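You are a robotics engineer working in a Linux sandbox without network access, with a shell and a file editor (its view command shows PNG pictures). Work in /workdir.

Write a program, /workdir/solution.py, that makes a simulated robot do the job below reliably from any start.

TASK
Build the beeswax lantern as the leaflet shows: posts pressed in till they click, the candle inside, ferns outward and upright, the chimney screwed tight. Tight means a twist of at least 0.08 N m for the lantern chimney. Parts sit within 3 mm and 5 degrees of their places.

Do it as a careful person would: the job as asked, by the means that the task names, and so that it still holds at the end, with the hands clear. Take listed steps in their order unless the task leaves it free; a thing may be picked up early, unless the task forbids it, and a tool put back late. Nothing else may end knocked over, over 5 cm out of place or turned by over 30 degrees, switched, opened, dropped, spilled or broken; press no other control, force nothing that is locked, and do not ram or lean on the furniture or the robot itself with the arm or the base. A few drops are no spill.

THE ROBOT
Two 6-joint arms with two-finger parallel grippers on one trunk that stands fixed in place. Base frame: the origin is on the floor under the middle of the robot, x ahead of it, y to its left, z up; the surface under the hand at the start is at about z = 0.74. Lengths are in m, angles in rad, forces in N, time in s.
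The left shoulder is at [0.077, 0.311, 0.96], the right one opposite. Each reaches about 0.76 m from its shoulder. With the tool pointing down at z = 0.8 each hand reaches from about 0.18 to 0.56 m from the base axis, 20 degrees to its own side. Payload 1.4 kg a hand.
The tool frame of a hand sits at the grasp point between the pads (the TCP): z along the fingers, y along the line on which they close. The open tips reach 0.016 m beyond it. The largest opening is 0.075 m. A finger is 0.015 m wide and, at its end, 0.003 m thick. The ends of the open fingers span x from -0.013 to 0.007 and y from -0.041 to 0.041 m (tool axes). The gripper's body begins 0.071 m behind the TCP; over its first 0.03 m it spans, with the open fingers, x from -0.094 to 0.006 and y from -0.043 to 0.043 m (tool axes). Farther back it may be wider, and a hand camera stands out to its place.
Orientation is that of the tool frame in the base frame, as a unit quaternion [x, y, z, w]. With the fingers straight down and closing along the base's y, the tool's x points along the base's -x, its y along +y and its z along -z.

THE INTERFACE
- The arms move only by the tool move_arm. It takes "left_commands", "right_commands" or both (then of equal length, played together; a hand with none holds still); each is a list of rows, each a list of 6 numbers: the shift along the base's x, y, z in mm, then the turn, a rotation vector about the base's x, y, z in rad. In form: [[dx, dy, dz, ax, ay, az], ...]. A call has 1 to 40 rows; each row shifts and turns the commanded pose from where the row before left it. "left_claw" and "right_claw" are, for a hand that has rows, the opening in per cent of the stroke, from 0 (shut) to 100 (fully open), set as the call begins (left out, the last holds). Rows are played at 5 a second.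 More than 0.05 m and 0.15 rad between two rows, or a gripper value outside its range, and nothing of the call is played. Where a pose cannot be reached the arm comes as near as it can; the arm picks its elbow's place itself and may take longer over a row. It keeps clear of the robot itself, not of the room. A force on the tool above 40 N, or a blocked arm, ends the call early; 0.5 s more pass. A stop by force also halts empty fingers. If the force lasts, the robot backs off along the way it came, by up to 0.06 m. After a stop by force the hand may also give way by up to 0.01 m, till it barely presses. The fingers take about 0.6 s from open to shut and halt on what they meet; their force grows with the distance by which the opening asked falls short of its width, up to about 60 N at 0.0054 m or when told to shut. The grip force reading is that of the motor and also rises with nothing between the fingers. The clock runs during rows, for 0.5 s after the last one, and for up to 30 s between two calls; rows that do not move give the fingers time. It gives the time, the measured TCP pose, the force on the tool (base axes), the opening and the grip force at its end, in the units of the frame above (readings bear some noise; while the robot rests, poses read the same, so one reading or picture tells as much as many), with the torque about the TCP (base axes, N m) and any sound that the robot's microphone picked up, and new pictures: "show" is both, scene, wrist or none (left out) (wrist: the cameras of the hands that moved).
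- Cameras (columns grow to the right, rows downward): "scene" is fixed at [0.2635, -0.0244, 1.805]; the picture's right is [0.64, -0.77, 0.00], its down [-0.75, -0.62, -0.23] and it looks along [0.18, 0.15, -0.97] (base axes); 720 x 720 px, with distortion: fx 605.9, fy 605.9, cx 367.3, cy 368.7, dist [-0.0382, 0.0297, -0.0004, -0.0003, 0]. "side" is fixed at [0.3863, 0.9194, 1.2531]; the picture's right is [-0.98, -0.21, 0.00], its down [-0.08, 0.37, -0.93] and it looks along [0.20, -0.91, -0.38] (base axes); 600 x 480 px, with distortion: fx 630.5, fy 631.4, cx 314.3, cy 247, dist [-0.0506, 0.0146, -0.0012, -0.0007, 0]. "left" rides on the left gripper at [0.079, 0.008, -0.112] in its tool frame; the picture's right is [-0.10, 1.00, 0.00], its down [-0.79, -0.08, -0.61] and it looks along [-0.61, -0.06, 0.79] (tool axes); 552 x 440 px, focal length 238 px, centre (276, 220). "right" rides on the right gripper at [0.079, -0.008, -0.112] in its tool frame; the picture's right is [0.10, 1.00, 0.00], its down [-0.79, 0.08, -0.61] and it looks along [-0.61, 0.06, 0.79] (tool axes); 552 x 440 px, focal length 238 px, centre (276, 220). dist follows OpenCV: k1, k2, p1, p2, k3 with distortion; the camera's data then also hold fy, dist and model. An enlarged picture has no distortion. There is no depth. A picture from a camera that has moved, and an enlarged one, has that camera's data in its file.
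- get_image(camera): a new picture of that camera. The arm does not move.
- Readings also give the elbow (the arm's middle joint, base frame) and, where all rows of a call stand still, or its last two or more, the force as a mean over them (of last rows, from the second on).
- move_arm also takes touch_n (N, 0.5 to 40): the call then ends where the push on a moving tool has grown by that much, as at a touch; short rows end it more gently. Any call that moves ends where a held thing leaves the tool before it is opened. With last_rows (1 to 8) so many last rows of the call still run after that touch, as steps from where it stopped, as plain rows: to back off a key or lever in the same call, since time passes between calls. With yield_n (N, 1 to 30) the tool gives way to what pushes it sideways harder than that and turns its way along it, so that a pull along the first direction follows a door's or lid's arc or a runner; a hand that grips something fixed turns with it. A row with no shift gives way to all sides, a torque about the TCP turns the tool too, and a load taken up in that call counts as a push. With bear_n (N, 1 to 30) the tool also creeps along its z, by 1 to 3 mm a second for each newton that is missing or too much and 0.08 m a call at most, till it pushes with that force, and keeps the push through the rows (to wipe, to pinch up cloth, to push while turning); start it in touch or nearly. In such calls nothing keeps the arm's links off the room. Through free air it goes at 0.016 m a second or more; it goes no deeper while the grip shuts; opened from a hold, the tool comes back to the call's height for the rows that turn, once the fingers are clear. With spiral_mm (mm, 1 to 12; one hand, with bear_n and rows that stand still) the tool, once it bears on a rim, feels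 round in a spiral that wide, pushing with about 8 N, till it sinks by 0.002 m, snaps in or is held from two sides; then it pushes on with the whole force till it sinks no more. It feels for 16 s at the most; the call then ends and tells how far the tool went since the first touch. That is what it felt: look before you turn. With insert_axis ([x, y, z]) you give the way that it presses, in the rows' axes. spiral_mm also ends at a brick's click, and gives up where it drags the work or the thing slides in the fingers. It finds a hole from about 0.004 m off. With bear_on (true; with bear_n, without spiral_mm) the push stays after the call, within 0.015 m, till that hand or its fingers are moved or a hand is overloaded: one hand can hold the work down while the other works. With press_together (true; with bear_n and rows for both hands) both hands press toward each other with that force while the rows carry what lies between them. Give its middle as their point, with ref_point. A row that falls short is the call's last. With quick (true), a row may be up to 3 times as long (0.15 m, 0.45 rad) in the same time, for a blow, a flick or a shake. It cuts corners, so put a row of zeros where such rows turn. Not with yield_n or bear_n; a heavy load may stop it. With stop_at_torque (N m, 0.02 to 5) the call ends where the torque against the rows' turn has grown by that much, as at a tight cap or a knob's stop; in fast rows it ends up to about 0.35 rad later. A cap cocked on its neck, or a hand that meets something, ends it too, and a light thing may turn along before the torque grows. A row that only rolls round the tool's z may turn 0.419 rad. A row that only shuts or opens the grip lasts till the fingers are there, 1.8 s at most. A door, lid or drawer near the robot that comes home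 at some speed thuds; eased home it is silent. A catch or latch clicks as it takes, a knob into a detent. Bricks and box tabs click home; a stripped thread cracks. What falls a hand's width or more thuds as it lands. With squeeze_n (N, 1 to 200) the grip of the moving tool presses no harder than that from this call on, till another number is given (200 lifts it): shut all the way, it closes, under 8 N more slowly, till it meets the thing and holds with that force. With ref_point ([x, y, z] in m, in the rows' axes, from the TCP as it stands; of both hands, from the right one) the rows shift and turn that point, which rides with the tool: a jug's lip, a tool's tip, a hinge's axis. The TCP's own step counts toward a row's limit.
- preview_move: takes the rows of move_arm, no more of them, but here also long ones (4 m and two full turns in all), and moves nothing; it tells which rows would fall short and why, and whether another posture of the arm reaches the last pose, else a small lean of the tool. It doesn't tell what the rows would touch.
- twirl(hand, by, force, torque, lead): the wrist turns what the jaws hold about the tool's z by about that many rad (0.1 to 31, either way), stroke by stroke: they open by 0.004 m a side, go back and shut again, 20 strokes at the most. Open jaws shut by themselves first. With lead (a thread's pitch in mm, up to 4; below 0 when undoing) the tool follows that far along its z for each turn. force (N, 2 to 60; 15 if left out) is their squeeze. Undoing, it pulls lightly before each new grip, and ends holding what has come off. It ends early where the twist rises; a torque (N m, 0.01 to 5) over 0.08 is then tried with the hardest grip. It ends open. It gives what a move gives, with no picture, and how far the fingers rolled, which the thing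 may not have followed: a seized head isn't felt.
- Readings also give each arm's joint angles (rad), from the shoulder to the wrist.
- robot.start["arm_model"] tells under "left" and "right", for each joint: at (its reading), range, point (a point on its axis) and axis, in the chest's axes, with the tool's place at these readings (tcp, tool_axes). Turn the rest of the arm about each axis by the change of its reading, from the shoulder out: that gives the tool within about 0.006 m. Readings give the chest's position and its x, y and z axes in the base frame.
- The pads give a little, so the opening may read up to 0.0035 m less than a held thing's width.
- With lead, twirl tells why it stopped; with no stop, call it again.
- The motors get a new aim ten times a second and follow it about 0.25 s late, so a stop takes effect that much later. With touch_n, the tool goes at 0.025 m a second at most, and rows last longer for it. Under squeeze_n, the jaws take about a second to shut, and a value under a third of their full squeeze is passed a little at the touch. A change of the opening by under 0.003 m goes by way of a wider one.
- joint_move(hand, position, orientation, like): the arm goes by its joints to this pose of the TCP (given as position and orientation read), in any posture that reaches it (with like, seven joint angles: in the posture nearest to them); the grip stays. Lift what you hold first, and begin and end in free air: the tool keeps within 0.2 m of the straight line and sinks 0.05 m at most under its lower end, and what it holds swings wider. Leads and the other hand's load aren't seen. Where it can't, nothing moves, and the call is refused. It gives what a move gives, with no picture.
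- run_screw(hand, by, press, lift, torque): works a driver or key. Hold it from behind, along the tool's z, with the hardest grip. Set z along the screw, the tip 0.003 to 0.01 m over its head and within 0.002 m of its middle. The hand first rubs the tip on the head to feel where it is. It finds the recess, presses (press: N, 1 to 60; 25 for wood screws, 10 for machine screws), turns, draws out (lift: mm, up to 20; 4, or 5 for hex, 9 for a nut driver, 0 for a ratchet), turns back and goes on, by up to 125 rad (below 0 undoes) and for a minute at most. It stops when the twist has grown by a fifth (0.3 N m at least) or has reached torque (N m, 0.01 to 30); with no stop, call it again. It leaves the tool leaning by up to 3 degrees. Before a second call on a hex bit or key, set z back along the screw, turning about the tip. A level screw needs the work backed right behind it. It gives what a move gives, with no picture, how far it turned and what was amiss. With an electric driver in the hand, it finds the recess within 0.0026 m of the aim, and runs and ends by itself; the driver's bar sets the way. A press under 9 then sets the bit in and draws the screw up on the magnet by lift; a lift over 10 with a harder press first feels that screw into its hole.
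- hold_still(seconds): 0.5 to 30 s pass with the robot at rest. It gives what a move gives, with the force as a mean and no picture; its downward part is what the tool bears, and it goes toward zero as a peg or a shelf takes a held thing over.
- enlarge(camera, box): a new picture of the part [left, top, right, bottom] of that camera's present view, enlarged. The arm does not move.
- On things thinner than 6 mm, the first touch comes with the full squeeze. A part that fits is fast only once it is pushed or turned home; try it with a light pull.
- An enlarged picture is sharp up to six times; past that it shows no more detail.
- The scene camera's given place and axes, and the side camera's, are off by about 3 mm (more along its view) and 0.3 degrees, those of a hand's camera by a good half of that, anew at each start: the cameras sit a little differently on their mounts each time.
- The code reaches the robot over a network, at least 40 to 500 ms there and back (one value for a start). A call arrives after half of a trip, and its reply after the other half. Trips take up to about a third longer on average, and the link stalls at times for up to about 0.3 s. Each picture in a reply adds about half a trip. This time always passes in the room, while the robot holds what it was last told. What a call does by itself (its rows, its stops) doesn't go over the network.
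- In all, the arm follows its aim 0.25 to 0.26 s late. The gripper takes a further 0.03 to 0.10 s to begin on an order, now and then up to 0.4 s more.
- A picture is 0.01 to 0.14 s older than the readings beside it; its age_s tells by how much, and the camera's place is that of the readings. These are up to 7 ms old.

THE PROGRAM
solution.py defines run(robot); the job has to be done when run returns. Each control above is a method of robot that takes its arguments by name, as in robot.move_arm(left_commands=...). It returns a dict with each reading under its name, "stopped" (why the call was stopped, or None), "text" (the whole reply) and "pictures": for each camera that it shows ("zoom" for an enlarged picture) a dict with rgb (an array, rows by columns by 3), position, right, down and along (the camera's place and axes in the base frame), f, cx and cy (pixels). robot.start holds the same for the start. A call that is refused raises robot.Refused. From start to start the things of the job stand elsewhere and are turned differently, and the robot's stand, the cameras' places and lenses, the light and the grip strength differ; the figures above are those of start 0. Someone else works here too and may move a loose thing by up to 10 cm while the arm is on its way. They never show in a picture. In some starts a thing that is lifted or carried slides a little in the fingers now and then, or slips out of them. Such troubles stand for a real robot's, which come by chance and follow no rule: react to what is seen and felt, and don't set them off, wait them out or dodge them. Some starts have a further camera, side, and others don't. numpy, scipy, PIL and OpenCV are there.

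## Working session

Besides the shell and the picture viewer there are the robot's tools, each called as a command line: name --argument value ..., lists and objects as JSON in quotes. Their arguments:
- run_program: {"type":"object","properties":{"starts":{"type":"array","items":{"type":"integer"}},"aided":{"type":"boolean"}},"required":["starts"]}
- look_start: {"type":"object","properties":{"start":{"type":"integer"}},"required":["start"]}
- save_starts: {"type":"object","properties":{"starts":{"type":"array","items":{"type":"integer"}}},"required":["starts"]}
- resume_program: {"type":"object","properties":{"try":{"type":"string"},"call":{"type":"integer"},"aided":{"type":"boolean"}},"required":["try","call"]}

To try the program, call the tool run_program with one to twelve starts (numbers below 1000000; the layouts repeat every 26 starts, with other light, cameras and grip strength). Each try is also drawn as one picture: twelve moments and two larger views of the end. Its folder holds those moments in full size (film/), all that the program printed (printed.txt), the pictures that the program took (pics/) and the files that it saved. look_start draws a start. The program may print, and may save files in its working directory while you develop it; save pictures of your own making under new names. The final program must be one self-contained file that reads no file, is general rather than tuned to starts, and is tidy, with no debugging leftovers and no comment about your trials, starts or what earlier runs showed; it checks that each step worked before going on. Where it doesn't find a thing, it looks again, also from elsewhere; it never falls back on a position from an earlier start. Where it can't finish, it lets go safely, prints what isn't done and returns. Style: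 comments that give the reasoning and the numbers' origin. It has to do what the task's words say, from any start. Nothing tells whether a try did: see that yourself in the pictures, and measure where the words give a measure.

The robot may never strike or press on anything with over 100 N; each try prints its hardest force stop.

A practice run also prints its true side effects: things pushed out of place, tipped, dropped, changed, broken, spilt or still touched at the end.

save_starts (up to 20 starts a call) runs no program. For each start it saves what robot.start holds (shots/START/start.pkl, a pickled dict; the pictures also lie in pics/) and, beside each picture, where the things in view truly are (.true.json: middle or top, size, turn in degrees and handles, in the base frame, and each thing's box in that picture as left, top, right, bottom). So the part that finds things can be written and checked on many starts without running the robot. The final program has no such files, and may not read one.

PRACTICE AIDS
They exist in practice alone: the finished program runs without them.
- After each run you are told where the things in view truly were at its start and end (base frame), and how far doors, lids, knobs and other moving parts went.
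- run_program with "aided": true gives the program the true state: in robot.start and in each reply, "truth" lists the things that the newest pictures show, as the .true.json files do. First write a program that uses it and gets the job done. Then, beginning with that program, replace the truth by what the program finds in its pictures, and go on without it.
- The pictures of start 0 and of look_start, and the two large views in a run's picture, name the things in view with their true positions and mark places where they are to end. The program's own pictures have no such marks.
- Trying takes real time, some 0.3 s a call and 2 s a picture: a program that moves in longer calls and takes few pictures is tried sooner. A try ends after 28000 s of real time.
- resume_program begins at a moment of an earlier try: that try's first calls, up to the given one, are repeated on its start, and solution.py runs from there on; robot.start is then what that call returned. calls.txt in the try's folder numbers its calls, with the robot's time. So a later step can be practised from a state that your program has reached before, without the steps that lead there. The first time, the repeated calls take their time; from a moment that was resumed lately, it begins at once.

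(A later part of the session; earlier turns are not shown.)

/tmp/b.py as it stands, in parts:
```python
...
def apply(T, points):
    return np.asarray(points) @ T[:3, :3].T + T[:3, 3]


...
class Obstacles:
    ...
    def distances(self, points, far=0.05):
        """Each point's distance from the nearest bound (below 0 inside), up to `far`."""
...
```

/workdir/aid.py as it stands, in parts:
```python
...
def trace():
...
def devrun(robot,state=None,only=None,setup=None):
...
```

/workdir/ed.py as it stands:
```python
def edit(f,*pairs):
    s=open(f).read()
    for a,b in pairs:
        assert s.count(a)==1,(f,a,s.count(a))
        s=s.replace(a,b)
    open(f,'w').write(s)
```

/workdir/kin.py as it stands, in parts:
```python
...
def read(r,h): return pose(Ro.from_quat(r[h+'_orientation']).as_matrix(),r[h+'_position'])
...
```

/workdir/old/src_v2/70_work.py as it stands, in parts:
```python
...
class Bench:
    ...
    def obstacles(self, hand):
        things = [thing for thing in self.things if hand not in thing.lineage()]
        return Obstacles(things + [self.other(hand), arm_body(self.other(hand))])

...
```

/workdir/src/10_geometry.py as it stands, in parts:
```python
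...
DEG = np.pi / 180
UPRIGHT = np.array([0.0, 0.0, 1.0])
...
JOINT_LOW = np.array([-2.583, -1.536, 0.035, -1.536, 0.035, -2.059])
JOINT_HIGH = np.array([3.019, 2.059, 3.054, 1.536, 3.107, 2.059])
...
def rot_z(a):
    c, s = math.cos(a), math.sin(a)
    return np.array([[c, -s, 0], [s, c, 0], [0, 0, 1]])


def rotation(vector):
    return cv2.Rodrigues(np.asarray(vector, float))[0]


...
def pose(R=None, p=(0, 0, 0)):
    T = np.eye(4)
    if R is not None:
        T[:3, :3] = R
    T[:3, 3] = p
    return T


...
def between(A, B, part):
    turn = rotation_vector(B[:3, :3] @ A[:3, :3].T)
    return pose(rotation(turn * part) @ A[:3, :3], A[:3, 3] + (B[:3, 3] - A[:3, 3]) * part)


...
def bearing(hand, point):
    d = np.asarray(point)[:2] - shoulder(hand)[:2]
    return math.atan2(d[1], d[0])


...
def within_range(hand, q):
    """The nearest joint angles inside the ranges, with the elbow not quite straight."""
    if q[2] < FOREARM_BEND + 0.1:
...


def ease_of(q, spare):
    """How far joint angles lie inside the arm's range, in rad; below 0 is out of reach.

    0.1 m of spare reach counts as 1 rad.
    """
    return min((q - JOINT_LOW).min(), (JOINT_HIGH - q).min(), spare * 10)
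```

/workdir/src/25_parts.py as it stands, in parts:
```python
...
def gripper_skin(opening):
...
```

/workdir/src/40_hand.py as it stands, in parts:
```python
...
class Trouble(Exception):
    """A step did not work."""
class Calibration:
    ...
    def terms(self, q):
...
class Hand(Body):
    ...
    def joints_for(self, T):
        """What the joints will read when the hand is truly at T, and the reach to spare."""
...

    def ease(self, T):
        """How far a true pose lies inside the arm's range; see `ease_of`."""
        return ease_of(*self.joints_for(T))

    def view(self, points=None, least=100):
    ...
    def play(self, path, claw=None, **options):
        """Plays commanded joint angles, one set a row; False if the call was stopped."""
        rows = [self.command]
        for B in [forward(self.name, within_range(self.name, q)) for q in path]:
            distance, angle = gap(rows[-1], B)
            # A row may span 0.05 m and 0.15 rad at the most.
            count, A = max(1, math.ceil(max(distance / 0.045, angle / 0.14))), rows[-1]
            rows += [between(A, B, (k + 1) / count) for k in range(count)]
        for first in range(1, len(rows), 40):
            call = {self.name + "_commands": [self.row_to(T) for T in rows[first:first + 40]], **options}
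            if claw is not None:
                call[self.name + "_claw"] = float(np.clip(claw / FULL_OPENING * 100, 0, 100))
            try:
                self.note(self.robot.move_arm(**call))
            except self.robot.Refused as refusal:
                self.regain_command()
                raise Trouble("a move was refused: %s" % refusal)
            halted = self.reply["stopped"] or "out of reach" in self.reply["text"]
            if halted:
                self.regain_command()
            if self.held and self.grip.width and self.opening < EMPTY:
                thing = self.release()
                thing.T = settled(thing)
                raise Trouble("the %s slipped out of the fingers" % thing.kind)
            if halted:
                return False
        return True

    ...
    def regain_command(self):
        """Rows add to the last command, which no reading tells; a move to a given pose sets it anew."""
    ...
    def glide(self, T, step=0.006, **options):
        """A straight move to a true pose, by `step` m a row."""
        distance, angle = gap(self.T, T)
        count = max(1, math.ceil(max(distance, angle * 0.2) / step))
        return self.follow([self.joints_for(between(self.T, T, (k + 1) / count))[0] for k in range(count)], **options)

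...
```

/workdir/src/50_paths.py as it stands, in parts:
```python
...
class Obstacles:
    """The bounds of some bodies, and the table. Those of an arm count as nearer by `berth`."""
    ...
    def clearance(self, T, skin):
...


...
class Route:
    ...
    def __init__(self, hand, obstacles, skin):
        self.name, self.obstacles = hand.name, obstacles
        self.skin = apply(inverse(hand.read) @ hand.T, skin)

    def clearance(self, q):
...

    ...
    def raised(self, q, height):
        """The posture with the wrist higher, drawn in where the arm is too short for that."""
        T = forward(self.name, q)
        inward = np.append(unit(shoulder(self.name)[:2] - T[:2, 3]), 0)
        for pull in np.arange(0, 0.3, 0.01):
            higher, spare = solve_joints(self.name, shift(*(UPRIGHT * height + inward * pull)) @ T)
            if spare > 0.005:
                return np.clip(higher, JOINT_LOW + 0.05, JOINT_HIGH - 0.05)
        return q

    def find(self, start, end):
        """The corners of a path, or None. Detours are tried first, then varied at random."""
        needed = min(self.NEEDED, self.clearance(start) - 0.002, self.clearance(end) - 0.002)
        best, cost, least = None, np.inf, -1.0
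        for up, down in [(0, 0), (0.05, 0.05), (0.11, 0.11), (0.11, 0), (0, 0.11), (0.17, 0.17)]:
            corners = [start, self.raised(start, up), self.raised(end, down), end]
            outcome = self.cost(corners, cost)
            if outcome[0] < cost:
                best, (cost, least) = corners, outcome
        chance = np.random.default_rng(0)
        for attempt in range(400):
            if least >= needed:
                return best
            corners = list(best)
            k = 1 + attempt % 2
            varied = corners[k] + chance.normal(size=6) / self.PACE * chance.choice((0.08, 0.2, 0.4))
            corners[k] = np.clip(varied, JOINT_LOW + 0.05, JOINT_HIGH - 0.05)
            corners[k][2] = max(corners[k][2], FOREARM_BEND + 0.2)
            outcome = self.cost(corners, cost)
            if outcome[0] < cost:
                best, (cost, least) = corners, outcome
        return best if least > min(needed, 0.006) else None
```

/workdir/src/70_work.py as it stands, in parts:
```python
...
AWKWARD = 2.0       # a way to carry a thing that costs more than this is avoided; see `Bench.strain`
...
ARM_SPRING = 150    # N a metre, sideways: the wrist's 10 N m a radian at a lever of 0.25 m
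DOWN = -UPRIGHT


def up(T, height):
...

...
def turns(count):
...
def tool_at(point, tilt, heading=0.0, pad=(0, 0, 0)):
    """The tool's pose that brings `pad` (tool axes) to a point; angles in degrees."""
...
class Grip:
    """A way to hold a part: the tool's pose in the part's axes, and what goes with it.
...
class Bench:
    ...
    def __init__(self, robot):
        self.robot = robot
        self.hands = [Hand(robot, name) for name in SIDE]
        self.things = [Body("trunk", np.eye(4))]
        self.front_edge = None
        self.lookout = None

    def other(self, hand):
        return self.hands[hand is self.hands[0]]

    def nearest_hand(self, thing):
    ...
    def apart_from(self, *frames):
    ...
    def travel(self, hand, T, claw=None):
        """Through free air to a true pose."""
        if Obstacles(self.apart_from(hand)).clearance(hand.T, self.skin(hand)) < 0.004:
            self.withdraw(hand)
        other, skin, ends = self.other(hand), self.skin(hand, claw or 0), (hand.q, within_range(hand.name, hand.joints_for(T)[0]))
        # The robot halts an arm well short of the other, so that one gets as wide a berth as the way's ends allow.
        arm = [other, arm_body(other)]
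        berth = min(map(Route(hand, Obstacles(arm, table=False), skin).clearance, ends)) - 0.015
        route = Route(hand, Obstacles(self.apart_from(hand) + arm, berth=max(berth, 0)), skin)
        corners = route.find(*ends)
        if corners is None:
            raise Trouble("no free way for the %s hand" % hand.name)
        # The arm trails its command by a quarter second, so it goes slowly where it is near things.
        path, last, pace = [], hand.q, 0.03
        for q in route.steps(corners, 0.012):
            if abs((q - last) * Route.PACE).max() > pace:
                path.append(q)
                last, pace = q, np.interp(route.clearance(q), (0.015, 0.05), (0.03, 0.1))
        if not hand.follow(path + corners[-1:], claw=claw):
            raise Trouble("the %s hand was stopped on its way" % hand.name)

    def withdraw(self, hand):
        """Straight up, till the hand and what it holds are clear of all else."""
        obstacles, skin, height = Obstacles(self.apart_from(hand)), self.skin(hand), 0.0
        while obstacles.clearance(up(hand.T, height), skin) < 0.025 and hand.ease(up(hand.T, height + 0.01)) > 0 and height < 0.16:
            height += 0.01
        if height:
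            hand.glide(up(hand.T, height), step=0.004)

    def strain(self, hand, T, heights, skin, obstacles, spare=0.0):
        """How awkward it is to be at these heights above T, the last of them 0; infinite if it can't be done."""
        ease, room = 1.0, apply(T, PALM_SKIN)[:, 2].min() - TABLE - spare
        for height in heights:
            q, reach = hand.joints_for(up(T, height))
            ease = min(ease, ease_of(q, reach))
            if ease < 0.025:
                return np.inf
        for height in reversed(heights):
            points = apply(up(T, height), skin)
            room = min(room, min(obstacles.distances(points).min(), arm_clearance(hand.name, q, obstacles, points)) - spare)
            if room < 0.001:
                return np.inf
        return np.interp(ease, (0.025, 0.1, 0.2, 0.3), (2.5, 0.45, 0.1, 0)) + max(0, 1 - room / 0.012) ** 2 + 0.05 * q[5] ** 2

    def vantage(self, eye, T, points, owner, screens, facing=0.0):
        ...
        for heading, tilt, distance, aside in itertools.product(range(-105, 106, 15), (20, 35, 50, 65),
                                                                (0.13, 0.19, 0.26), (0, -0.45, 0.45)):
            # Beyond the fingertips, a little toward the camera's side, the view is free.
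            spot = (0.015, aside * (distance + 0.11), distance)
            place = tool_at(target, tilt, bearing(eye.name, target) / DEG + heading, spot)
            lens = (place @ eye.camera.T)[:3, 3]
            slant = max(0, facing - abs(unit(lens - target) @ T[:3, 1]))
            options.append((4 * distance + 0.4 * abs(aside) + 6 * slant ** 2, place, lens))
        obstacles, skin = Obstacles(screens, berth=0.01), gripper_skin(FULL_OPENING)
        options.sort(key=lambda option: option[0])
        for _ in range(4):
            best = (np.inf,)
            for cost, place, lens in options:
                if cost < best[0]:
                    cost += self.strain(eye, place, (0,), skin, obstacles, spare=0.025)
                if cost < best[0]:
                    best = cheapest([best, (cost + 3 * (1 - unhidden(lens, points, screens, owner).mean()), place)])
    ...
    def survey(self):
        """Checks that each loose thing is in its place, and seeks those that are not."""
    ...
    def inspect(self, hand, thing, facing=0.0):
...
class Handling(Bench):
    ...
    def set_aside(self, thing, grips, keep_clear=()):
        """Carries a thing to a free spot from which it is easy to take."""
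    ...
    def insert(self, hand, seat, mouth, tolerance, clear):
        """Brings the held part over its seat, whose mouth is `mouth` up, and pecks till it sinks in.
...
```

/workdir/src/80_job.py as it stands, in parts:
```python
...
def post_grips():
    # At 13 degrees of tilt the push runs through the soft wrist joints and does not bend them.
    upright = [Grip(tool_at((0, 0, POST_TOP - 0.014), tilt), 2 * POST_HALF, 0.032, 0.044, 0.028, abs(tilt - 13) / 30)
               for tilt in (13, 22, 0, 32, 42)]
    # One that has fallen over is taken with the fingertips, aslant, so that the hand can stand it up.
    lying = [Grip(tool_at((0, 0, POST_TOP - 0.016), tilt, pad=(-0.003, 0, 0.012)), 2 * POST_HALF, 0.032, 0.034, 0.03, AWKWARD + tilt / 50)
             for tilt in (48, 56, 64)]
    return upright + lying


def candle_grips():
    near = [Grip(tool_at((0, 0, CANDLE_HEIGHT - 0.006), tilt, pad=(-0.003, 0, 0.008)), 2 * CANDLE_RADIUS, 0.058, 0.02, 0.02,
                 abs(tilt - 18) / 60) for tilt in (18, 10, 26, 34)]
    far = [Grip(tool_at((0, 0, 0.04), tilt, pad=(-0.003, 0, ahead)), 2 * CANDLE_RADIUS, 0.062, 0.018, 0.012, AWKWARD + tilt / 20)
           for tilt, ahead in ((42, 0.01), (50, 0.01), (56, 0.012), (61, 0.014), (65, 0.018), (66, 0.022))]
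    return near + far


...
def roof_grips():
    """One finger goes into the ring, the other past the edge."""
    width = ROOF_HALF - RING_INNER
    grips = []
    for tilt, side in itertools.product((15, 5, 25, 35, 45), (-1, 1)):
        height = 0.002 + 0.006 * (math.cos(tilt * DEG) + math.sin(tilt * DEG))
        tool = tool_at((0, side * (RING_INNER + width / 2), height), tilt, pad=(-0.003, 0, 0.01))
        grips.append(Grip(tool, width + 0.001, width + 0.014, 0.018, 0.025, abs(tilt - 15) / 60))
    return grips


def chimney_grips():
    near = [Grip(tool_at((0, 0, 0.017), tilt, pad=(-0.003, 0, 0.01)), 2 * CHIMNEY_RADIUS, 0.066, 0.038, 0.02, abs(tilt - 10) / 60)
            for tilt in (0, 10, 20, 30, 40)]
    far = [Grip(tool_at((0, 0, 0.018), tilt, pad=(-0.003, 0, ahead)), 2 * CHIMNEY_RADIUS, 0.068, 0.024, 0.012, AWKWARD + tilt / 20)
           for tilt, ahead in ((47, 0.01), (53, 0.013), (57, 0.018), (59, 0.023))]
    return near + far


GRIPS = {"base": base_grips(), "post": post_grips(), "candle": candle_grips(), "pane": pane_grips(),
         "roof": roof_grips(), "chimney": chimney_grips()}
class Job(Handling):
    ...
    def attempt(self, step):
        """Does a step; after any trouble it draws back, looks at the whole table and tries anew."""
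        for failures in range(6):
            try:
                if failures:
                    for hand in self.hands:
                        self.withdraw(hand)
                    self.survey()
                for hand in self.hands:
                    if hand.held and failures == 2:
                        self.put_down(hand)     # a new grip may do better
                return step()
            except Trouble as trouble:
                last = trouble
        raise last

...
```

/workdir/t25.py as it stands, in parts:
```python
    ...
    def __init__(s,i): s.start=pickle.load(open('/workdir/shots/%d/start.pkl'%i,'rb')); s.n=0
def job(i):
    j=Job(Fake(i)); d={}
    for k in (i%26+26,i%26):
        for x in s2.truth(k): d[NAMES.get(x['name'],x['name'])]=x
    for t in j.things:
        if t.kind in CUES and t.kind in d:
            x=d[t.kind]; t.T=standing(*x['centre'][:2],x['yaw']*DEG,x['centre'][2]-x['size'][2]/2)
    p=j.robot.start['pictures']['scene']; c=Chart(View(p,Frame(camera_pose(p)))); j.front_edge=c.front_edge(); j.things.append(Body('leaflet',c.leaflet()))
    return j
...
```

View /workdir/v/f.jpg

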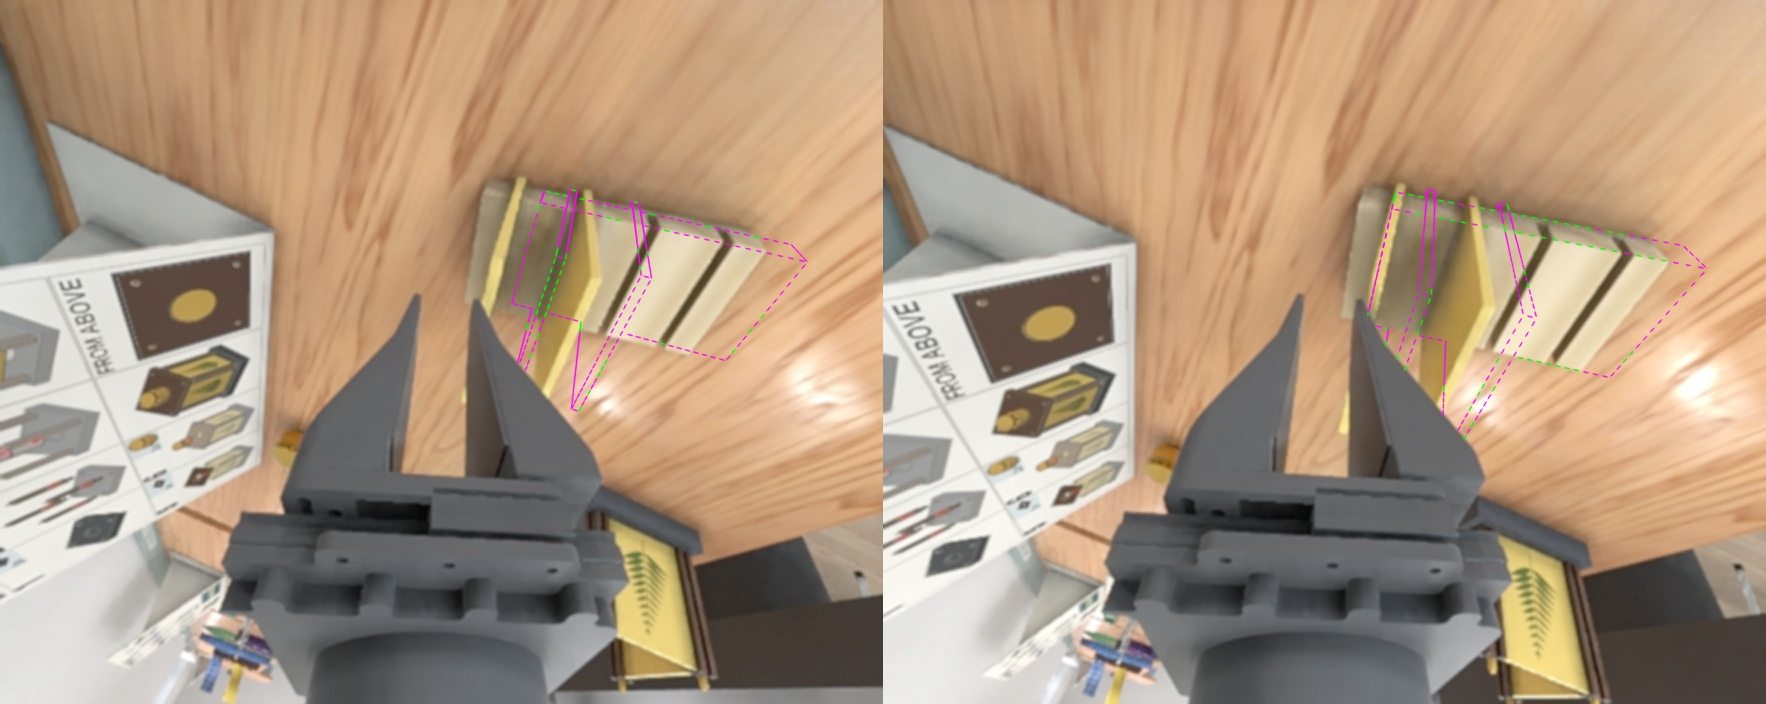

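```bash
cd /workdir && cp -r src old/src_0800 && python3 - <<'E'
from ed import edit
edit('src/10_geometry.py',
('''def ease_of(q, spare):
    """How far joint angles lie inside the arm's range, in rad; below 0 is out of reach.

    0.1 m of spare reach counts as 1 rad.
    """
    return min((q - JOINT_LOW).min(), (JOINT_HIGH - q).min(), spare * 10)
''',''))
edit('src/40_hand.py',
('''    def ease(self, T):
        """How far a true pose lies inside the arm's range; see `ease_of`."""
        return ease_of(*self.joints_for(T))
''','''    def joint_high(self):
        """The joints' upper ends as they read.

        Joint 4 meets its stop early by its offset, and the readings go wrong when it is pressed
        against it. The offset counts twice, as the filter puts a share of it on other terms.
        """
        return JOINT_HIGH - np.eye(6)[3] * 2 * max(0.0, self.calibration.state[3])

    def ease(self, q, spare):
        """How far joint angles lie inside the arm's range, in rad; 0.1 m of spare reach counts as 1 rad."""
        return min((q - JOINT_LOW).min(), (self.joint_high() - q).min(), spare * 10)

    def joints_near(self, T):
        """Joint angles for a true pose; where the arm is too short for it, the hand leans outward about its TCP."""
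        across = rot_z(bearing(self.name, T[:3, 3]))[:, 1]
        for lean in np.arange(0, 0.2, 0.005):
            q, spare = self.joints_for(pose(rotation(-lean * across) @ T[:3, :3], T[:3, 3]))
            if q[3] < self.joint_high()[3] - 0.015 and spare > 0.002:
                break
        return np.minimum(within_range(self.name, q), self.joint_high())
'''),
('''[self.joints_for(between(self.T, T, (k + 1) / count))[0] for k in range(count)]''','''[self.joints_near(between(self.T, T, (k + 1) / count)) for k in range(count)]'''),
('''            halted = self.reply["stopped"] or "out of reach" in self.reply["text"]
            if halted:
                self.regain_command()
''','''            halted = self.reply["stopped"] or "out of reach" in self.reply["text"]
            if halted:
                self.regain_command()
                if "other arm" in self.reply["text"]:
                    raise Trouble("the arms are in each other's way")
'''))
edit('src/50_paths.py',
('''        self.name, self.obstacles = hand.name, obstacles
''','''        self.name, self.obstacles, self.range = hand.name, obstacles, (JOINT_LOW + 0.05, hand.joint_high() - 0.05)
'''),
('np.clip(higher, JOINT_LOW + 0.05, JOINT_HIGH - 0.05)','np.clip(higher, *self.range)'),
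('np.clip(varied, JOINT_LOW + 0.05, JOINT_HIGH - 0.05)','np.clip(varied, *self.range)'))
edit('src/70_work.py',
('(hand.q, within_range(hand.name, hand.joints_for(T)[0]))','(hand.q, hand.joints_near(T))'),
('''            raise Trouble("the %s hand was stopped on its way" % hand.name)
''','''            raise Trouble("the %s hand was stopped on its way" % hand.name)
        # A row that falls a little short goes untold, but shifts the command.
        hand.regain_command()
'''),
('''        while obstacles.clearance(up(hand.T, height), skin) < 0.025 and hand.ease(up(hand.T, height + 0.01)) > 0 and height < 0.16:
            height += 0.01
''','''        while (height < 0.16 and obstacles.clearance(up(hand.T, height), skin) < 0.025
               and hand.ease(*hand.joints_for(up(hand.T, height + 0.01))) > -0.1):
            height += 0.01
'''),
('ease = min(ease, ease_of(q, reach))','ease = min(ease, hand.ease(q, reach))'),
('Obstacles(screens, berth=0.01)','Obstacles(screens, berth=self.berth)'),
('''        self.lookout = None

    def other''','''        self.lookout = None
        self.berth = BERTH

    def other'''),
('''DOWN = -UPRIGHT
''','''BERTH = 0.03        # the robot halts an arm about this far from the other one
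DOWN = -UPRIGHT
'''))
edit('src/80_job.py',
('''        for failures in range(6):
            try:
''','''        for failures in range(6):
            self.berth = BERTH + 0.01 * failures
            try:
'''),
('''for tilt in (13, 22, 0, 32, 42)]''','''for tilt in (13, 22, 0, 32, 42, -14)]'''),
('''for tilt in (18, 10, 26, 34)]''','''for tilt in (18, 10, 26, 34, -12, -28)]'''),
('''itertools.product((15, 5, 25, 35, 45), (-1, 1)):
        height = 0.002 + 0.006 * (math.cos(tilt * DEG) + math.sin(tilt * DEG))''','''itertools.product((15, 5, 25, 35, 45, -15), (-1, 1)):
        height = 0.002 + 0.006 * (math.cos(tilt * DEG) + abs(math.sin(tilt * DEG)))'''),
('''            for tilt in (0, 10, 20, 30, 40)]
    far = [Grip(tool_at((0, 0, 0.018), tilt, pad=(-0.003, 0, ahead)), 2 * CHIMNEY_RADIUS, 0.068, 0.024, 0.012, AWKWARD + tilt / 20)
           for tilt, ahead in ((47, 0.01), (53, 0.013), (57, 0.018), (59, 0.023))]
''','''            for tilt in (0, 10, 20, 30, 40, -15, -28)]
    # The cap's rim is high enough for the hand to tilt farther before its camera meets the table.
    far = [Grip(tool_at((0, 0, height), tilt, pad=(-0.003, 0, ahead)), width, 0.068, 0.024, 0.012, AWKWARD + tilt / 20)
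           for height, width, tilt, ahead in ((0.018, 0.052, 47, 0.01), (0.018, 0.052, 53, 0.012), (0.034, 0.05, 59, 0.011),
                                              (0.034, 0.05, 64, 0.012), (0.034, 0.05, 66, 0.016))]
'''))
E
grep -n "ease" src/*.py *.py | grep -v release | cut -c1-140 | head -20
sed -i 's/^def job(i):/def job(i):\n    i,off=i%1000,i\/\/1000/; s/^    p=j.robot.start/    for h in j.hands: h.calibration.state[3]=off\/1000\n    p=j.robot.start/' t25.py
(python3 t25.py 9 20 19 70019 70016 70001 70005 > v/a.txt 2>&1 &) ; EYE=1 timeout 500 python3 t25.py 0 2 3 4 6 7; cat v/a.txt
```

```text
src/40_hand.py:141:    def ease(self, q, spare):
src/70_work.py:150:               and hand.ease(*hand.joints_for(up(hand.T, height + 0.01))) > -0.1):
src/70_work.py:157:        ease, room = 1.0, apply(T, PALM_SKIN)[:, 2].min() - TABLE - spare
src/70_work.py:160:            ease = min(ease, hand.ease(q, reach))
src/70_work.py:161:            if ease < 0.025:
src/70_work.py:168:        return np.interp(ease, (0.025, 0.1, 0.2, 0.3), (2.5, 0.45, 0.1, 0)) + max(0, 1 - room / 0.012) ** 2 + 0.05 * q[5]
t28.py:14:            if ease_of(q,sp)>0.04: best=(d,apply(T,PALM_SKIN)[:,2].min()-TABLE)
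t46.py:15:        e=min(h.ease(up(T,z)) for z in (0,0.038)); q=h.joints_for(T)[0]
t8.py:15:            e=min(R.ease(up(p.world()@g.tool,h)) for h in(0,0.028))
 0 site 0.30 -0.05 | drag 0.2r10/0.1r10/0.1r10 |po 0.3l22(41 0.7) 0.0l13(34 0.6) 0.0l13(38 0.7) 0.0l13(34 0.7) |ca inf>5.2r56>0.0r18(31 0.7) |pa 0.2r10(28 1.0) 0.4r20(28 1.0) 0.4r20(31 0.8) 0.3r10(31 0.6) |_r |ro 0.1l15(28 0.6) |ch 0.6r30(31 1.0) 58s
 2 site 0.30 -0.05 | drag 0.1l10/0.1l10/0.1l10 |po 0.3l22(41 0.7) 0.0l13(34 0.6) 0.0l13(38 0.7) 0.0l13(34 0.7) |ca 0.4r26(31 0.7) |pa 0.4r10(28 1.0) 0.7r10(31 0.8) 0.3r20(28 1.0) 1.8r32(31 0.6) |_r |ro 0.8l15(27 0.9) |ch 0.3r10(31 1.0) 52s
 3 site 0.30 -0.05 | drag 0.2l10/0.1l10/0.1l10 |po 0.3l22(41 0.7) 0.0l13(34 0.4) 0.0l13(38 0.7) 0.0l13(34 0.7) |ca inf>0.5r34>0.0r18(31 0.7) |pa 0.3r20(28 1.0) 0.2r10(31 0.6) 0.5r10(28 1.0) 0.7r10(31 0.8) |_r |ro 0.0l15(28 0.6) |ch 0.3l10(31 0.9) 54s
 4 site 0.30 -0.05 | drag 0.6l18/0.6l18/0.6l18 |po 0.3l22(41 0.7) 0.0l13(34 0.6) 0.0l13(38 0.7) 0.0l13(34 0.7) |ca 0.0r18(31 0.7) |pa 0.3r20(31 0.8) 0.2r10(28 1.0) 1.4r0(31 0.6) DRAG 89mm 0deg 0.2r0 0.8r10(28 1.0) |_r DRAG 89mm 0deg 0.2r0 |ro 0.2l25(28 0.6) |ch 0.2l10(31 0.9) 74s
 6 site 0.30 -0.05 | drag 0.2r10/0.2l10/0.2l10 |po 0.3l22(41 0.7) 0.0l13(34 0.6) 0.0l13(38 0.7) 0.0l13(34 0.7) |ca 0.0r18(31 0.7) |pa 0.3r20(31 0.8) 0.2r10(28 1.0) 0.7r10(31 0.6) 0.9r10(28 1.0) |_r |ro DRAG 45mm 0deg 2.8l48 0.5l45(27 0.9) |ch 0.5r20(31 1.0) 239s
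 9 site 0.30 -0.05 | drag 0.2r10/0.3r10/0.3r10 |po 0.3l22 0.0l13 0.0l13 0.0l13 |ca 0.0l18 |pa 0.3r20 0.2r10 0.4r10 0.7r10 |_r |ro 0.0l15 |ch 0.9l15 15s
20 site 0.37 -0.08 ['candle']| aside 0.3r18 drag 0.5l18/0.5l18/0.5l18 |po 1.0l42 0.3l22 0.2l13 0.0l13 |ca 0.0r18 |pa 0.3r10 0.5r20 0.4r20 0.7r20 |_r |ro 0.4l35 |ch inf>inf 29s
19 site 0.30 -0.05 | drag 0.2r10/0.1r10/0.1r10 |po 0.3l22 0.0l13 0.0l13 0.0l13 |ca inf>4.7r42>0.0r18 |pa 0.2r10 0.7r10 0.6r20 DRAG 89mm 0deg 0.2r0 0.7r10 |_r DRAG 89mm 0deg 0.2r0 |ro 0.0l15 |ch 4.6l47>4.7l47>0.2l10 58s
70019 site 0.30 -0.05 | drag 0.2r10/0.1r10/0.1r10 |po 0.3l22 0.0l13 0.0l13 0.0l13 |ca inf>4.7r42>0.0r18 |pa 0.3r10 0.8r10 0.6r32 DRAG 108mm 8deg 0.2r0 0.6r20 |_r DRAG 108mm 8deg 0.2r0 |ro 0.0l15 |ch 4.6l47>4.7l47>0.2l10 69s
70016 site 0.30 -0.05 | drag 0.2r10/0.2r10/0.2r10 |po 0.3l22 0.0l13 0.0l13 0.0l13 |ca 0.0r18 |pa 0.4r20 0.4r10 1.8r10 DRAG 72mm 0deg 0.3r0 0.5r20 |_r DRAG 72mm 0deg 0.3r0 |ro 0.5l45 |ch 0.8l40 43s
70001 site 0.30 -0.05 ['chimney']| aside 0.3r10 drag 0.3l0/0.3l0/0.4l0 |po 0.3l22 0.0l13 0.0l13 0.0l13 |ca 0.6r26 |pa 0.4r20 0.5r20 0.3r10 0.4r10 |_r |ro 0.9l45 |ch 0.2l10 24s
70005 site 0.30 -0.05 | drag 0.2l0/0.2l10/0.1l10 |po 0.3l22 0.0l13 0.0l13 0.0r13 |ca 0.1r26 |pa 0.3r10 2.0r10 0.6r32 DRAG 108mm 17deg 0.2r0 0.5r20 |_r DRAG 108mm 17deg 0.2r0 |ro 0.4l35 |ch 0.2l10 57s
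```

```bash
cd /workdir && diff -rq src old/src_0800; cat > t49.py <<'E'
from t25 import *
j=job(20); c,=j.all('chimney'); h=j.hands[0]; ob=Obstacles(j.apart_from(c,j.base),table=False); print(c.T[:3,3])
for z,tilt,ahead in [(0.018,59,0.023),(0.018,57,0.018)]+[(z,t,a) for z in (0.034,) for t in (59,62,64,65,66,67,68) for a in (0.012,0.016)]:
    g=Grip(tool_at((0,0,z),tilt,pad=(-0.003,0,ahead)),0.05,0.068,0.024,0.012); skin=gripper_skin(g.opening); res=[]
    for turn in turns(36):
        T=c.T@turn@g.tool; q,sp=h.joints_for(T)
        res.append((sp,h.ease(q,sp),apply(T,PALM_SKIN)[:,2].min()-TABLE,min(ob.distances(apply(up(T,k),skin)).min() for k in (0,0.024)),q))
    r=max(res,key=lambda r:r[0]); print(z,tilt,ahead,'spare %.1f ease %.3f table %.1f room %.1f'%(r[0]*1000,r[1],r[2]*1000,r[3]*1000),r[4].round(2))
E
python3 t49.py
```

```text
Files src/10_geometry.py and old/src_0800/10_geometry.py differ
Files src/40_hand.py and old/src_0800/40_hand.py differ
Files src/50_paths.py and old/src_0800/50_paths.py differ
Files src/70_work.py and old/src_0800/70_work.py differ
Files src/80_job.py and old/src_0800/80_job.py differ
[0.754 0.063 0.74 ]
0.018 59 0.023 spare 6.5 ease 0.065 table 1.4 room 50.0 [ 0.33  1.47  0.56  0.07  1.57 -0.  ]
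0.018 57 0.018 spare -3.4 ease -0.034 table 5.0 room 50.0 [ 0.33  1.61  0.24  0.28  1.57 -0.  ]
0.034 59 0.012 spare -2.3 ease -0.023 table 11.7 room 50.0 [ 0.33  1.6   0.24  0.26  1.57 -0.  ]
0.034 59 0.016 spare 1.1 ease 0.011 table 13.8 room 50.0 [ 0.33  1.53  0.37  0.19  1.57 -0.  ]
0.034 62 0.012 spare 5.4 ease 0.054 table 2.8 room 50.0 [ 0.33  1.48  0.53  0.03  1.57 -0.  ]
0.034 62 0.016 spare 9.1 ease 0.091 table 4.7 room 50.0 [ 0.33  1.43  0.62 -0.01  1.57 -0.  ]
0.034 64 0.012 spare 10.2 ease 0.102 table -3.0 room 50.0 [ 0.33  1.44  0.64 -0.07  1.57 -0.  ]
0.034 64 0.016 spare 13.9 ease 0.139 table -1.3 room 50.0 [ 0.33  1.41  0.71 -0.1   1.57 -0.  ]
0.034 65 0.012 spare 12.4 ease 0.124 table -6.0 room 50.0 [ 0.33  1.43  0.68 -0.12  1.57 -0.  ]
0.034 65 0.016 spare 16.1 ease 0.161 table -4.3 room 50.0 [ 0.33  1.4   0.74 -0.15  1.57 -0.  ]
0.034 66 0.012 spare 14.5 ease 0.145 table -8.9 room 50.0 [ 0.33  1.42  0.72 -0.16  1.57 -0.  ]
0.034 66 0.016 spare 18.3 ease 0.183 table -7.3 room 50.0 [ 0.33  1.39  0.77 -0.19  1.57 -0.  ]
0.034 67 0.012 spare 16.6 ease 0.166 table -11.8 room 50.0 [ 0.33  1.41  0.75 -0.2   1.57 -0.  ]
0.034 67 0.016 spare 20.4 ease 0.204 table -10.2 room 50.0 [ 0.33  1.38  0.8  -0.23  1.57 -0.  ]
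0.034 68 0.012 spare 18.5 ease 0.185 table -14.7 room 50.0 [ 0.33  1.4   0.78 -0.24  1.57 -0.  ]
0.034 68 0.016 spare 22.3 ease 0.223 table -13.2 room 50.0 [ 0.33  1.38  0.83 -0.27  1.57 -0.  ]
```

```bash
cd /workdir && python3 - <<'E'
from ed import edit
edit('src/80_job.py',('(0.034, 0.05, 64, 0.012), (0.034, 0.05, 66, 0.016))]','(0.034, 0.05, 62, 0.012), (0.035, 0.05, 63, 0.016))]'))
E
cat > solution.py <<'E'
import sys; sys.path.insert(0,'/workdir')
from aid import *
OPT['draw']=False
trace()
def setup(j):
    def chim():
        c,=j.all('chimney'); j.set_aside(c,GRIPS['chimney'])
    def again():
        j.survey(); c,=j.all('chimney'); j.inspect(j.nearest_hand(c),c)
    j.steps=lambda:[j.look_round,chim,again]
def run(robot): devrun(robot,setup=setup)
E
cp solution.py e37.py
```

```text
(no output)
```

run_program --starts '[280,306,332,358,269,295]'

```text
start 280: the program crashed; ended at 77 s after 20 calls; force stops 0; side effects: none; picture: runs/037_start280/film.png
truly, at the start (base frame, m): lantern base middle [0.605, 0.09, 0.753], turned -75.0 degrees; votive candle middle [0.478, -0.046, 0.765], turned 82.0 degrees; beeswax pane middle [0.436, -0.229, 0.8], turned -71.0 degrees; beeswax pane middle [0.474, -0.216, 0.8], turned -71.0 degrees; beeswax pane middle [0.512, -0.204, 0.8], turned -71.0 degrees; beeswax pane middle [0.549, -0.191, 0.8], turned -71.0 degrees; lantern roof middle [0.673, 0.324, 0.754], turned 0.0 degrees; lantern post middle [0.475, 0.381, 0.814], turned -81.0 degrees; lantern post middle [0.482, 0.334, 0.814], turned -81.0 degrees; lantern post middle [0.49, 0.287, 0.814], turned -81.0 degrees; lantern post middle [0.498, 0.239, 0.814], turned -81.0 degrees; lantern chimney middle [0.754, 0.063, 0.762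], turned 41.0 degrees; post holder middle [0.486, 0.31, 0.75], turned -81.0 degrees; pane holder middle [0.493, -0.21, 0.753], turned -71.0 degrees
truly, at the end (base frame, m): lantern base middle [0.605, 0.09, 0.753], turned -75.0 degrees; votive candle middle [0.478, -0.046, 0.765], turned 82.0 degrees; beeswax pane middle [0.436, -0.229, 0.8], turned -71.0 degrees; beeswax pane middle [0.474, -0.216, 0.8], turned -71.0 degrees; beeswax pane middle [0.512, -0.204, 0.8], turned -71.0 degrees; beeswax pane middle [0.549, -0.191, 0.8], turned -71.0 degrees; lantern roof middle [0.673, 0.324, 0.754], turned 0.0 degrees; lantern post middle [0.475, 0.381, 0.814], turned -81.0 degrees; lantern post middle [0.482, 0.334, 0.814], turned -81.0 degrees; lantern post middle [0.49, 0.287, 0.814], turned -81.0 degrees; lantern post middle [0.498, 0.239, 0.814], turned -81.0 degrees; lantern chimney middle [0.754, 0.063, 0.762], turned 41.0 degrees; post holder middle [0.486, 0.31, 0.75], turned -81.0 degrees; pane holder middle [0.493, -0.21, 0.753], turned -71.0 degrees
Traceback (most recent call last):
  File "solution.py", line 11, in run
    def run(robot): devrun(robot,setup=setup)
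                    ~~~~~~^^^^^^^^^^^^^^^^^^^
  File "/workdir/aid.py", line 119, in devrun
    if k: checkpoint(j,str(k))
          ~~~~~~~~~~^^^^^^^^^^
  File "/workdir/aid.py", line 101, in checkpoint
    pickle.dump({k:v for k,v in job.__dict__.items() if k!='robot'},open('state_%s.pkl'%name,'wb')); print('CHECKPOINT',name,job.robot.n,time.strftime('%H:%M:%S'),flush=True)
    ~~~~~~~~~~~^^^^^^^^^^^^^^^^^^^^^^^^^^^^^^^^^^^^^^^^^^^^^^^^^^^^^^^^^^^^^^^^^^^^^^^^^^^^^^^^^^^^
AttributeError: Can't get local object 'setup.<locals>.<lambda>'

start 306: the program crashed; ended at 70 s after 20 calls; force stops 0; side effects: none; picture: runs/037_start306/film.png
truly, at the start (base frame, m): lantern base middle [0.605, 0.09, 0.753], turned -75.0 degrees; votive candle middle [0.478, -0.046, 0.765], turned 82.0 degrees; beeswax pane middle [0.436, -0.229, 0.8], turned -71.0 degrees; beeswax pane middle [0.474, -0.217, 0.8], turned -71.0 degrees; beeswax pane middle [0.512, -0.204, 0.8], turned -71.0 degrees; beeswax pane middle [0.549, -0.191, 0.8], turned -71.0 degrees; lantern roof middle [0.674, 0.324, 0.754], turned 0.0 degrees; lantern post middle [0.475, 0.381, 0.814], turned -81.0 degrees; lantern post middle [0.483, 0.334, 0.814], turned -81.0 degrees; lantern post middle [0.49, 0.287, 0.814], turned -81.0 degrees; lantern post middle [0.498, 0.239, 0.814], turned -81.0 degrees; lantern chimney middle [0.754, 0.063, 0.762], turned 41.0 degrees; pane holder middle [0.493, -0.21, 0.753], turned -71.0 degrees; post holder middle [0.486, 0.31, 0.75], turned -81.0 degrees
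truly, at the end (base frame, m): lantern base middle [0.605, 0.09, 0.753], turned -75.0 degrees; votive candle middle [0.478, -0.046, 0.765], turned 82.0 degrees; beeswax pane middle [0.436, -0.229, 0.8], turned -71.0 degrees; beeswax pane middle [0.474, -0.217, 0.8], turned -71.0 degrees; beeswax pane middle [0.512, -0.204, 0.8], turned -71.0 degrees; beeswax pane middle [0.549, -0.191, 0.8], turned -71.0 degrees; lantern roof middle [0.674, 0.324, 0.754], turned 0.0 degrees; lantern post middle [0.475, 0.381, 0.814], turned -81.0 degrees; lantern post middle [0.483, 0.334, 0.814], turned -81.0 degrees; lantern post middle [0.49, 0.287, 0.814], turned -81.0 degrees; lantern post middle [0.498, 0.239, 0.814], turned -81.0 degrees; lantern chimney middle [0.754, 0.063, 0.762], turned 41.0 degrees; post holder middle [0.486, 0.31, 0.75], turned -81.0 degrees; pane holder middle [0.493, -0.21, 0.753], turned -71.0 degrees
Traceback (most recent call last):
  File "solution.py", line 11, in run
    def run(robot): devrun(robot,setup=setup)
                    ~~~~~~^^^^^^^^^^^^^^^^^^^
  File "/workdir/aid.py", line 119, in devrun
    if k: checkpoint(j,str(k))
          ~~~~~~~~~~^^^^^^^^^^
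  File "/workdir/aid.py", line 101, in checkpoint
    pickle.dump({k:v for k,v in job.__dict__.items() if k!='robot'},open('state_%s.pkl'%name,'wb')); print('CHECKPOINT',name,job.robot.n,time.strftime('%H:%M:%S'),flush=True)
    ~~~~~~~~~~~^^^^^^^^^^^^^^^^^^^^^^^^^^^^^^^^^^^^^^^^^^^^^^^^^^^^^^^^^^^^^^^^^^^^^^^^^^^^^^^^^^^^
AttributeError: Can't get local object 'setup.<locals>.<lambda>'

start 332: the program crashed; ended at 137 s after 26 calls; force stops 0; side effects: none; picture: runs/037_start332/film.png
truly, at the start (base frame, m): lantern base middle [0.605, 0.09, 0.753], turned -75.0 degrees; votive candle middle [0.478, -0.046, 0.765], turned 82.0 degrees; beeswax pane middle [0.436, -0.229, 0.8], turned -71.0 degrees; beeswax pane middle [0.474, -0.217, 0.8], turned -71.0 degrees; beeswax pane middle [0.512, -0.204, 0.8], turned -71.0 degrees; beeswax pane middle [0.549, -0.191, 0.8], turned -71.0 degrees; lantern roof middle [0.674, 0.324, 0.754], turned 0.0 degrees; lantern post middle [0.475, 0.381, 0.814], turned -81.0 degrees; lantern post middle [0.483, 0.334, 0.814], turned -81.0 degrees; lantern post middle [0.49, 0.287, 0.814], turned -81.0 degrees; lantern post middle [0.498, 0.239, 0.814], turned -81.0 degrees; lantern chimney middle [0.754, 0.063, 0.762], turned 41.0 degrees; pane holder middle [0.493, -0.21, 0.753], turned -71.0 degrees; post holder middle [0.486, 0.31, 0.75], turned -81.0 degrees
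truly, at the end (base frame, m): lantern base middle [0.605, 0.09, 0.753], turned -75.0 degrees; votive candle middle [0.478, -0.046, 0.765], turned 82.0 degrees; beeswax pane middle [0.436, -0.229, 0.8], turned -71.0 degrees; beeswax pane middle [0.474, -0.217, 0.8], turned -71.0 degrees; beeswax pane middle [0.512, -0.204, 0.8], turned -71.0 degrees; beeswax pane middle [0.549, -0.191, 0.8], turned -71.0 degrees; lantern roof middle [0.674, 0.324, 0.754], turned 0.0 degrees; lantern post middle [0.475, 0.381, 0.814], turned -81.0 degrees; lantern post middle [0.483, 0.334, 0.814], turned -81.0 degrees; lantern post middle [0.49, 0.287, 0.814], turned -81.0 degrees; lantern post middle [0.498, 0.239, 0.814], turned -81.0 degrees; lantern chimney middle [0.754, 0.063, 0.762], turned 41.0 degrees; post holder middle [0.486, 0.31, 0.75], turned -81.0 degrees; pane holder middle [0.493, -0.21, 0.753], turned -71.0 degrees
Traceback (most recent call last):
  File "solution.py", line 11, in run
    def run(robot): devrun(robot,setup=setup)
                    ~~~~~~^^^^^^^^^^^^^^^^^^^
  File "/workdir/aid.py", line 119, in devrun
    if k: checkpoint(j,str(k))
          ~~~~~~~~~~^^^^^^^^^^
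  File "/workdir/aid.py", line 101, in checkpoint
    pickle.dump({k:v for k,v in job.__dict__.items() if k!='robot'},open('state_%s.pkl'%name,'wb')); print('CHECKPOINT',name,job.robot.n,time.strftime('%H:%M:%S'),flush=True)
    ~~~~~~~~~~~^^^^^^^^^^^^^^^^^^^^^^^^^^^^^^^^^^^^^^^^^^^^^^^^^^^^^^^^^^^^^^^^^^^^^^^^^^^^^^^^^^^^
AttributeError: Can't get local object 'setup.<locals>.<lambda>'

start 358: the program crashed; ended at 73 s after 20 calls; force stops 0; side effects: none; picture: runs/037_start358/film.png
truly, at the start (base frame, m): lantern base middle [0.605, 0.09, 0.753], turned -75.0 degrees; votive candle middle [0.478, -0.046, 0.765], turned 82.0 degrees; beeswax pane middle [0.436, -0.229, 0.8], turned -71.0 degrees; beeswax pane middle [0.474, -0.217, 0.8], turned -71.0 degrees; beeswax pane middle [0.512, -0.204, 0.8], turned -71.0 degrees; beeswax pane middle [0.549, -0.191, 0.8], turned -71.0 degrees; lantern roof middle [0.674, 0.324, 0.754], turned 0.0 degrees; lantern post middle [0.475, 0.381, 0.814], turned -81.0 degrees; lantern post middle [0.483, 0.334, 0.814], turned -81.0 degrees; lantern post middle [0.49, 0.287, 0.814], turned -81.0 degrees; lantern post middle [0.498, 0.239, 0.814], turned -81.0 degrees; lantern chimney middle [0.754, 0.063, 0.762], turned 41.0 degrees; pane holder middle [0.493, -0.21, 0.753], turned -71.0 degrees; post holder middle [0.486, 0.31, 0.75], turned -81.0 degrees
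truly, at the end (base frame, m): lantern base middle [0.605, 0.09, 0.753], turned -75.0 degrees; votive candle middle [0.478, -0.046, 0.765], turned 82.0 degrees; beeswax pane middle [0.436, -0.229, 0.8], turned -71.0 degrees; beeswax pane middle [0.474, -0.217, 0.8], turned -71.0 degrees; beeswax pane middle [0.512, -0.204, 0.8], turned -71.0 degrees; beeswax pane middle [0.549, -0.191, 0.8], turned -71.0 degrees; lantern roof middle [0.674, 0.324, 0.754], turned 0.0 degrees; lantern post middle [0.475, 0.381, 0.814], turned -81.0 degrees; lantern post middle [0.483, 0.334, 0.814], turned -81.0 degrees; lantern post middle [0.49, 0.287, 0.814], turned -81.0 degrees; lantern post middle [0.498, 0.239, 0.814], turned -81.0 degrees; lantern chimney middle [0.754, 0.063, 0.762], turned 41.0 degrees; post holder middle [0.486, 0.31, 0.75], turned -81.0 degrees; pane holder middle [0.493, -0.21, 0.753], turned -71.0 degrees
Traceback (most recent call last):
  File "solution.py", line 11, in run
    def run(robot): devrun(robot,setup=setup)
                    ~~~~~~^^^^^^^^^^^^^^^^^^^
  File "/workdir/aid.py", line 119, in devrun
    if k: checkpoint(j,str(k))
          ~~~~~~~~~~^^^^^^^^^^
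  File "/workdir/aid.py", line 101, in checkpoint
    pickle.dump({k:v for k,v in job.__dict__.items() if k!='robot'},open('state_%s.pkl'%name,'wb')); print('CHECKPOINT',name,job.robot.n,time.strftime('%H:%M:%S'),flush=True)
    ~~~~~~~~~~~^^^^^^^^^^^^^^^^^^^^^^^^^^^^^^^^^^^^^^^^^^^^^^^^^^^^^^^^^^^^^^^^^^^^^^^^^^^^^^^^^^^^
AttributeError: Can't get local object 'setup.<locals>.<lambda>'

start 269: the program crashed; ended at 76 s after 20 calls; force stops 0; side effects: none; picture: runs/037_start269/film.png
truly, at the start (base frame, m): lantern base middle [0.513, -0.006, 0.753], turned 5.0 degrees; votive candle middle [0.455, 0.125, 0.765], turned 105.0 degrees; beeswax pane middle [0.412, -0.292, 0.8], turned -110.0 degrees; beeswax pane middle [0.45, -0.305, 0.8], turned -110.0 degrees; beeswax pane middle [0.487, -0.319, 0.8], turned -110.0 degrees; beeswax pane middle [0.525, -0.333, 0.8], turned -110.0 degrees; lantern roof middle [0.529, 0.474, 0.753], turned 134.0 degrees; lantern post middle [0.364, 0.227, 0.814], turned -129.0 degrees; lantern post middle [0.334, 0.189, 0.814], turned -129.0 degrees; lantern post middle [0.304, 0.152, 0.814], turned -129.0 degrees; lantern post middle [0.274, 0.115, 0.814], turned -129.0 degrees; lantern chimney middle [0.226, 0.356, 0.762], turned -62.0 degrees; post holder middle [0.319, 0.171, 0.75], turned -129.0 degrees; pane holder middle [0.469, -0.312, 0.753], turned -110.0 degrees; roof rest middle [0.553, 0.355, 0.746], turned -90.0 degrees
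truly, at the end (base frame, m): lantern base middle [0.513, -0.006, 0.753], turned 5.0 degrees; votive candle middle [0.455, 0.125, 0.765], turned 105.0 degrees; beeswax pane middle [0.412, -0.292, 0.8], turned -110.0 degrees; beeswax pane middle [0.45, -0.305, 0.8], turned -110.0 degrees; beeswax pane middle [0.487, -0.319, 0.8], turned -110.0 degrees; beeswax pane middle [0.525, -0.333, 0.8], turned -110.0 degrees; lantern roof middle [0.529, 0.474, 0.753], turned 134.0 degrees; lantern post middle [0.364, 0.227, 0.814], turned -129.0 degrees; lantern post middle [0.334, 0.189, 0.814], turned -129.0 degrees; lantern post middle [0.304, 0.152, 0.814], turned -129.0 degrees; lantern post middle [0.274, 0.115, 0.814], turned -129.0 degrees; lantern chimney middle [0.226, 0.356, 0.762], turned -62.0 degrees; pane holder middle [0.469, -0.312, 0.753], turned -110.0 degrees; post holder middle [0.319, 0.171, 0.75], turned -129.0 degrees; roof rest middle [0.553, 0.355, 0.746], turned -90.0 degrees
Traceback (most recent call last):
  File "solution.py", line 11, in run
    def run(robot): devrun(robot,setup=setup)
                    ~~~~~~^^^^^^^^^^^^^^^^^^^
  File "/workdir/aid.py", line 119, in devrun
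    if k: checkpoint(j,str(k))
          ~~~~~~~~~~^^^^^^^^^^
  File "/workdir/aid.py", line 101, in checkpoint
    pickle.dump({k:v for k,v in job.__dict__.items() if k!='robot'},open('state_%s.pkl'%name,'wb')); print('CHECKPOINT',name,job.robot.n,time.strftime('%H:%M:%S'),flush=True)
    ~~~~~~~~~~~^^^^^^^^^^^^^^^^^^^^^^^^^^^^^^^^^^^^^^^^^^^^^^^^^^^^^^^^^^^^^^^^^^^^^^^^^^^^^^^^^^^^
AttributeError: Can't get local object 'setup.<locals>.<lambda>'

start 295: the program crashed; ended at 72 s after 20 calls; force stops 0; side effects: none; picture: runs/037_start295/film.png
truly, at the start (base frame, m): lantern base middle [0.513, -0.006, 0.753], turned 5.0 degrees; votive candle middle [0.455, 0.125, 0.765], turned 105.0 degrees; beeswax pane middle [0.412, -0.292, 0.8], turned -110.0 degrees; beeswax pane middle [0.45, -0.305, 0.8], turned -110.0 degrees; beeswax pane middle [0.487, -0.319, 0.8], turned -110.0 degrees; beeswax pane middle [0.525, -0.333, 0.8], turned -110.0 degrees; lantern roof middle [0.529, 0.474, 0.753], turned 134.0 degrees; lantern post middle [0.364, 0.227, 0.814], turned -129.0 degrees; lantern post middle [0.334, 0.189, 0.814], turned -129.0 degrees; lantern post middle [0.304, 0.152, 0.814], turned -129.0 degrees; lantern post middle [0.274, 0.115, 0.814], turned -129.0 degrees; lantern chimney middle [0.226, 0.356, 0.762], turned -62.0 degrees; post holder middle [0.319, 0.171, 0.75], turned -129.0 degrees; pane holder middle [0.469, -0.312, 0.753], turned -110.0 degrees; roof rest middle [0.553, 0.355, 0.746], turned -90.0 degrees
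truly, at the end (base frame, m): lantern base middle [0.513, -0.006, 0.753], turned 5.0 degrees; votive candle middle [0.455, 0.125, 0.765], turned 105.0 degrees; beeswax pane middle [0.412, -0.292, 0.8], turned -110.0 degrees; beeswax pane middle [0.45, -0.305, 0.8], turned -110.0 degrees; beeswax pane middle [0.487, -0.319, 0.8], turned -110.0 degrees; beeswax pane middle [0.525, -0.333, 0.8], turned -110.0 degrees; lantern roof middle [0.529, 0.474, 0.753], turned 134.0 degrees; lantern post middle [0.364, 0.227, 0.814], turned -129.0 degrees; lantern post middle [0.334, 0.189, 0.814], turned -129.0 degrees; lantern post middle [0.304, 0.152, 0.814], turned -129.0 degrees; lantern post middle [0.274, 0.115, 0.814], turned -129.0 degrees; lantern chimney middle [0.226, 0.356, 0.762], turned -62.0 degrees; pane holder middle [0.469, -0.312, 0.753], turned -110.0 degrees; post holder middle [0.319, 0.171, 0.75], turned -129.0 degrees; roof rest middle [0.553, 0.355, 0.746], turned -90.0 degrees
Traceback (most recent call last):
  File "solution.py", line 11, in run
    def run(robot): devrun(robot,setup=setup)
                    ~~~~~~^^^^^^^^^^^^^^^^^^^
  File "/workdir/aid.py", line 119, in devrun
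    if k: checkpoint(j,str(k))
          ~~~~~~~~~~^^^^^^^^^^
  File "/workdir/aid.py", line 101, in checkpoint
    pickle.dump({k:v for k,v in job.__dict__.items() if k!='robot'},open('state_%s.pkl'%name,'wb')); print('CHECKPOINT',name,job.robot.n,time.strftime('%H:%M:%S'),flush=True)
    ~~~~~~~~~~~^^^^^^^^^^^^^^^^^^^^^^^^^^^^^^^^^^^^^^^^^^^^^^^^^^^^^^^^^^^^^^^^^^^^^^^^^^^^^^^^^^^^
AttributeError: Can't get local object 'setup.<locals>.<lambda>'
```

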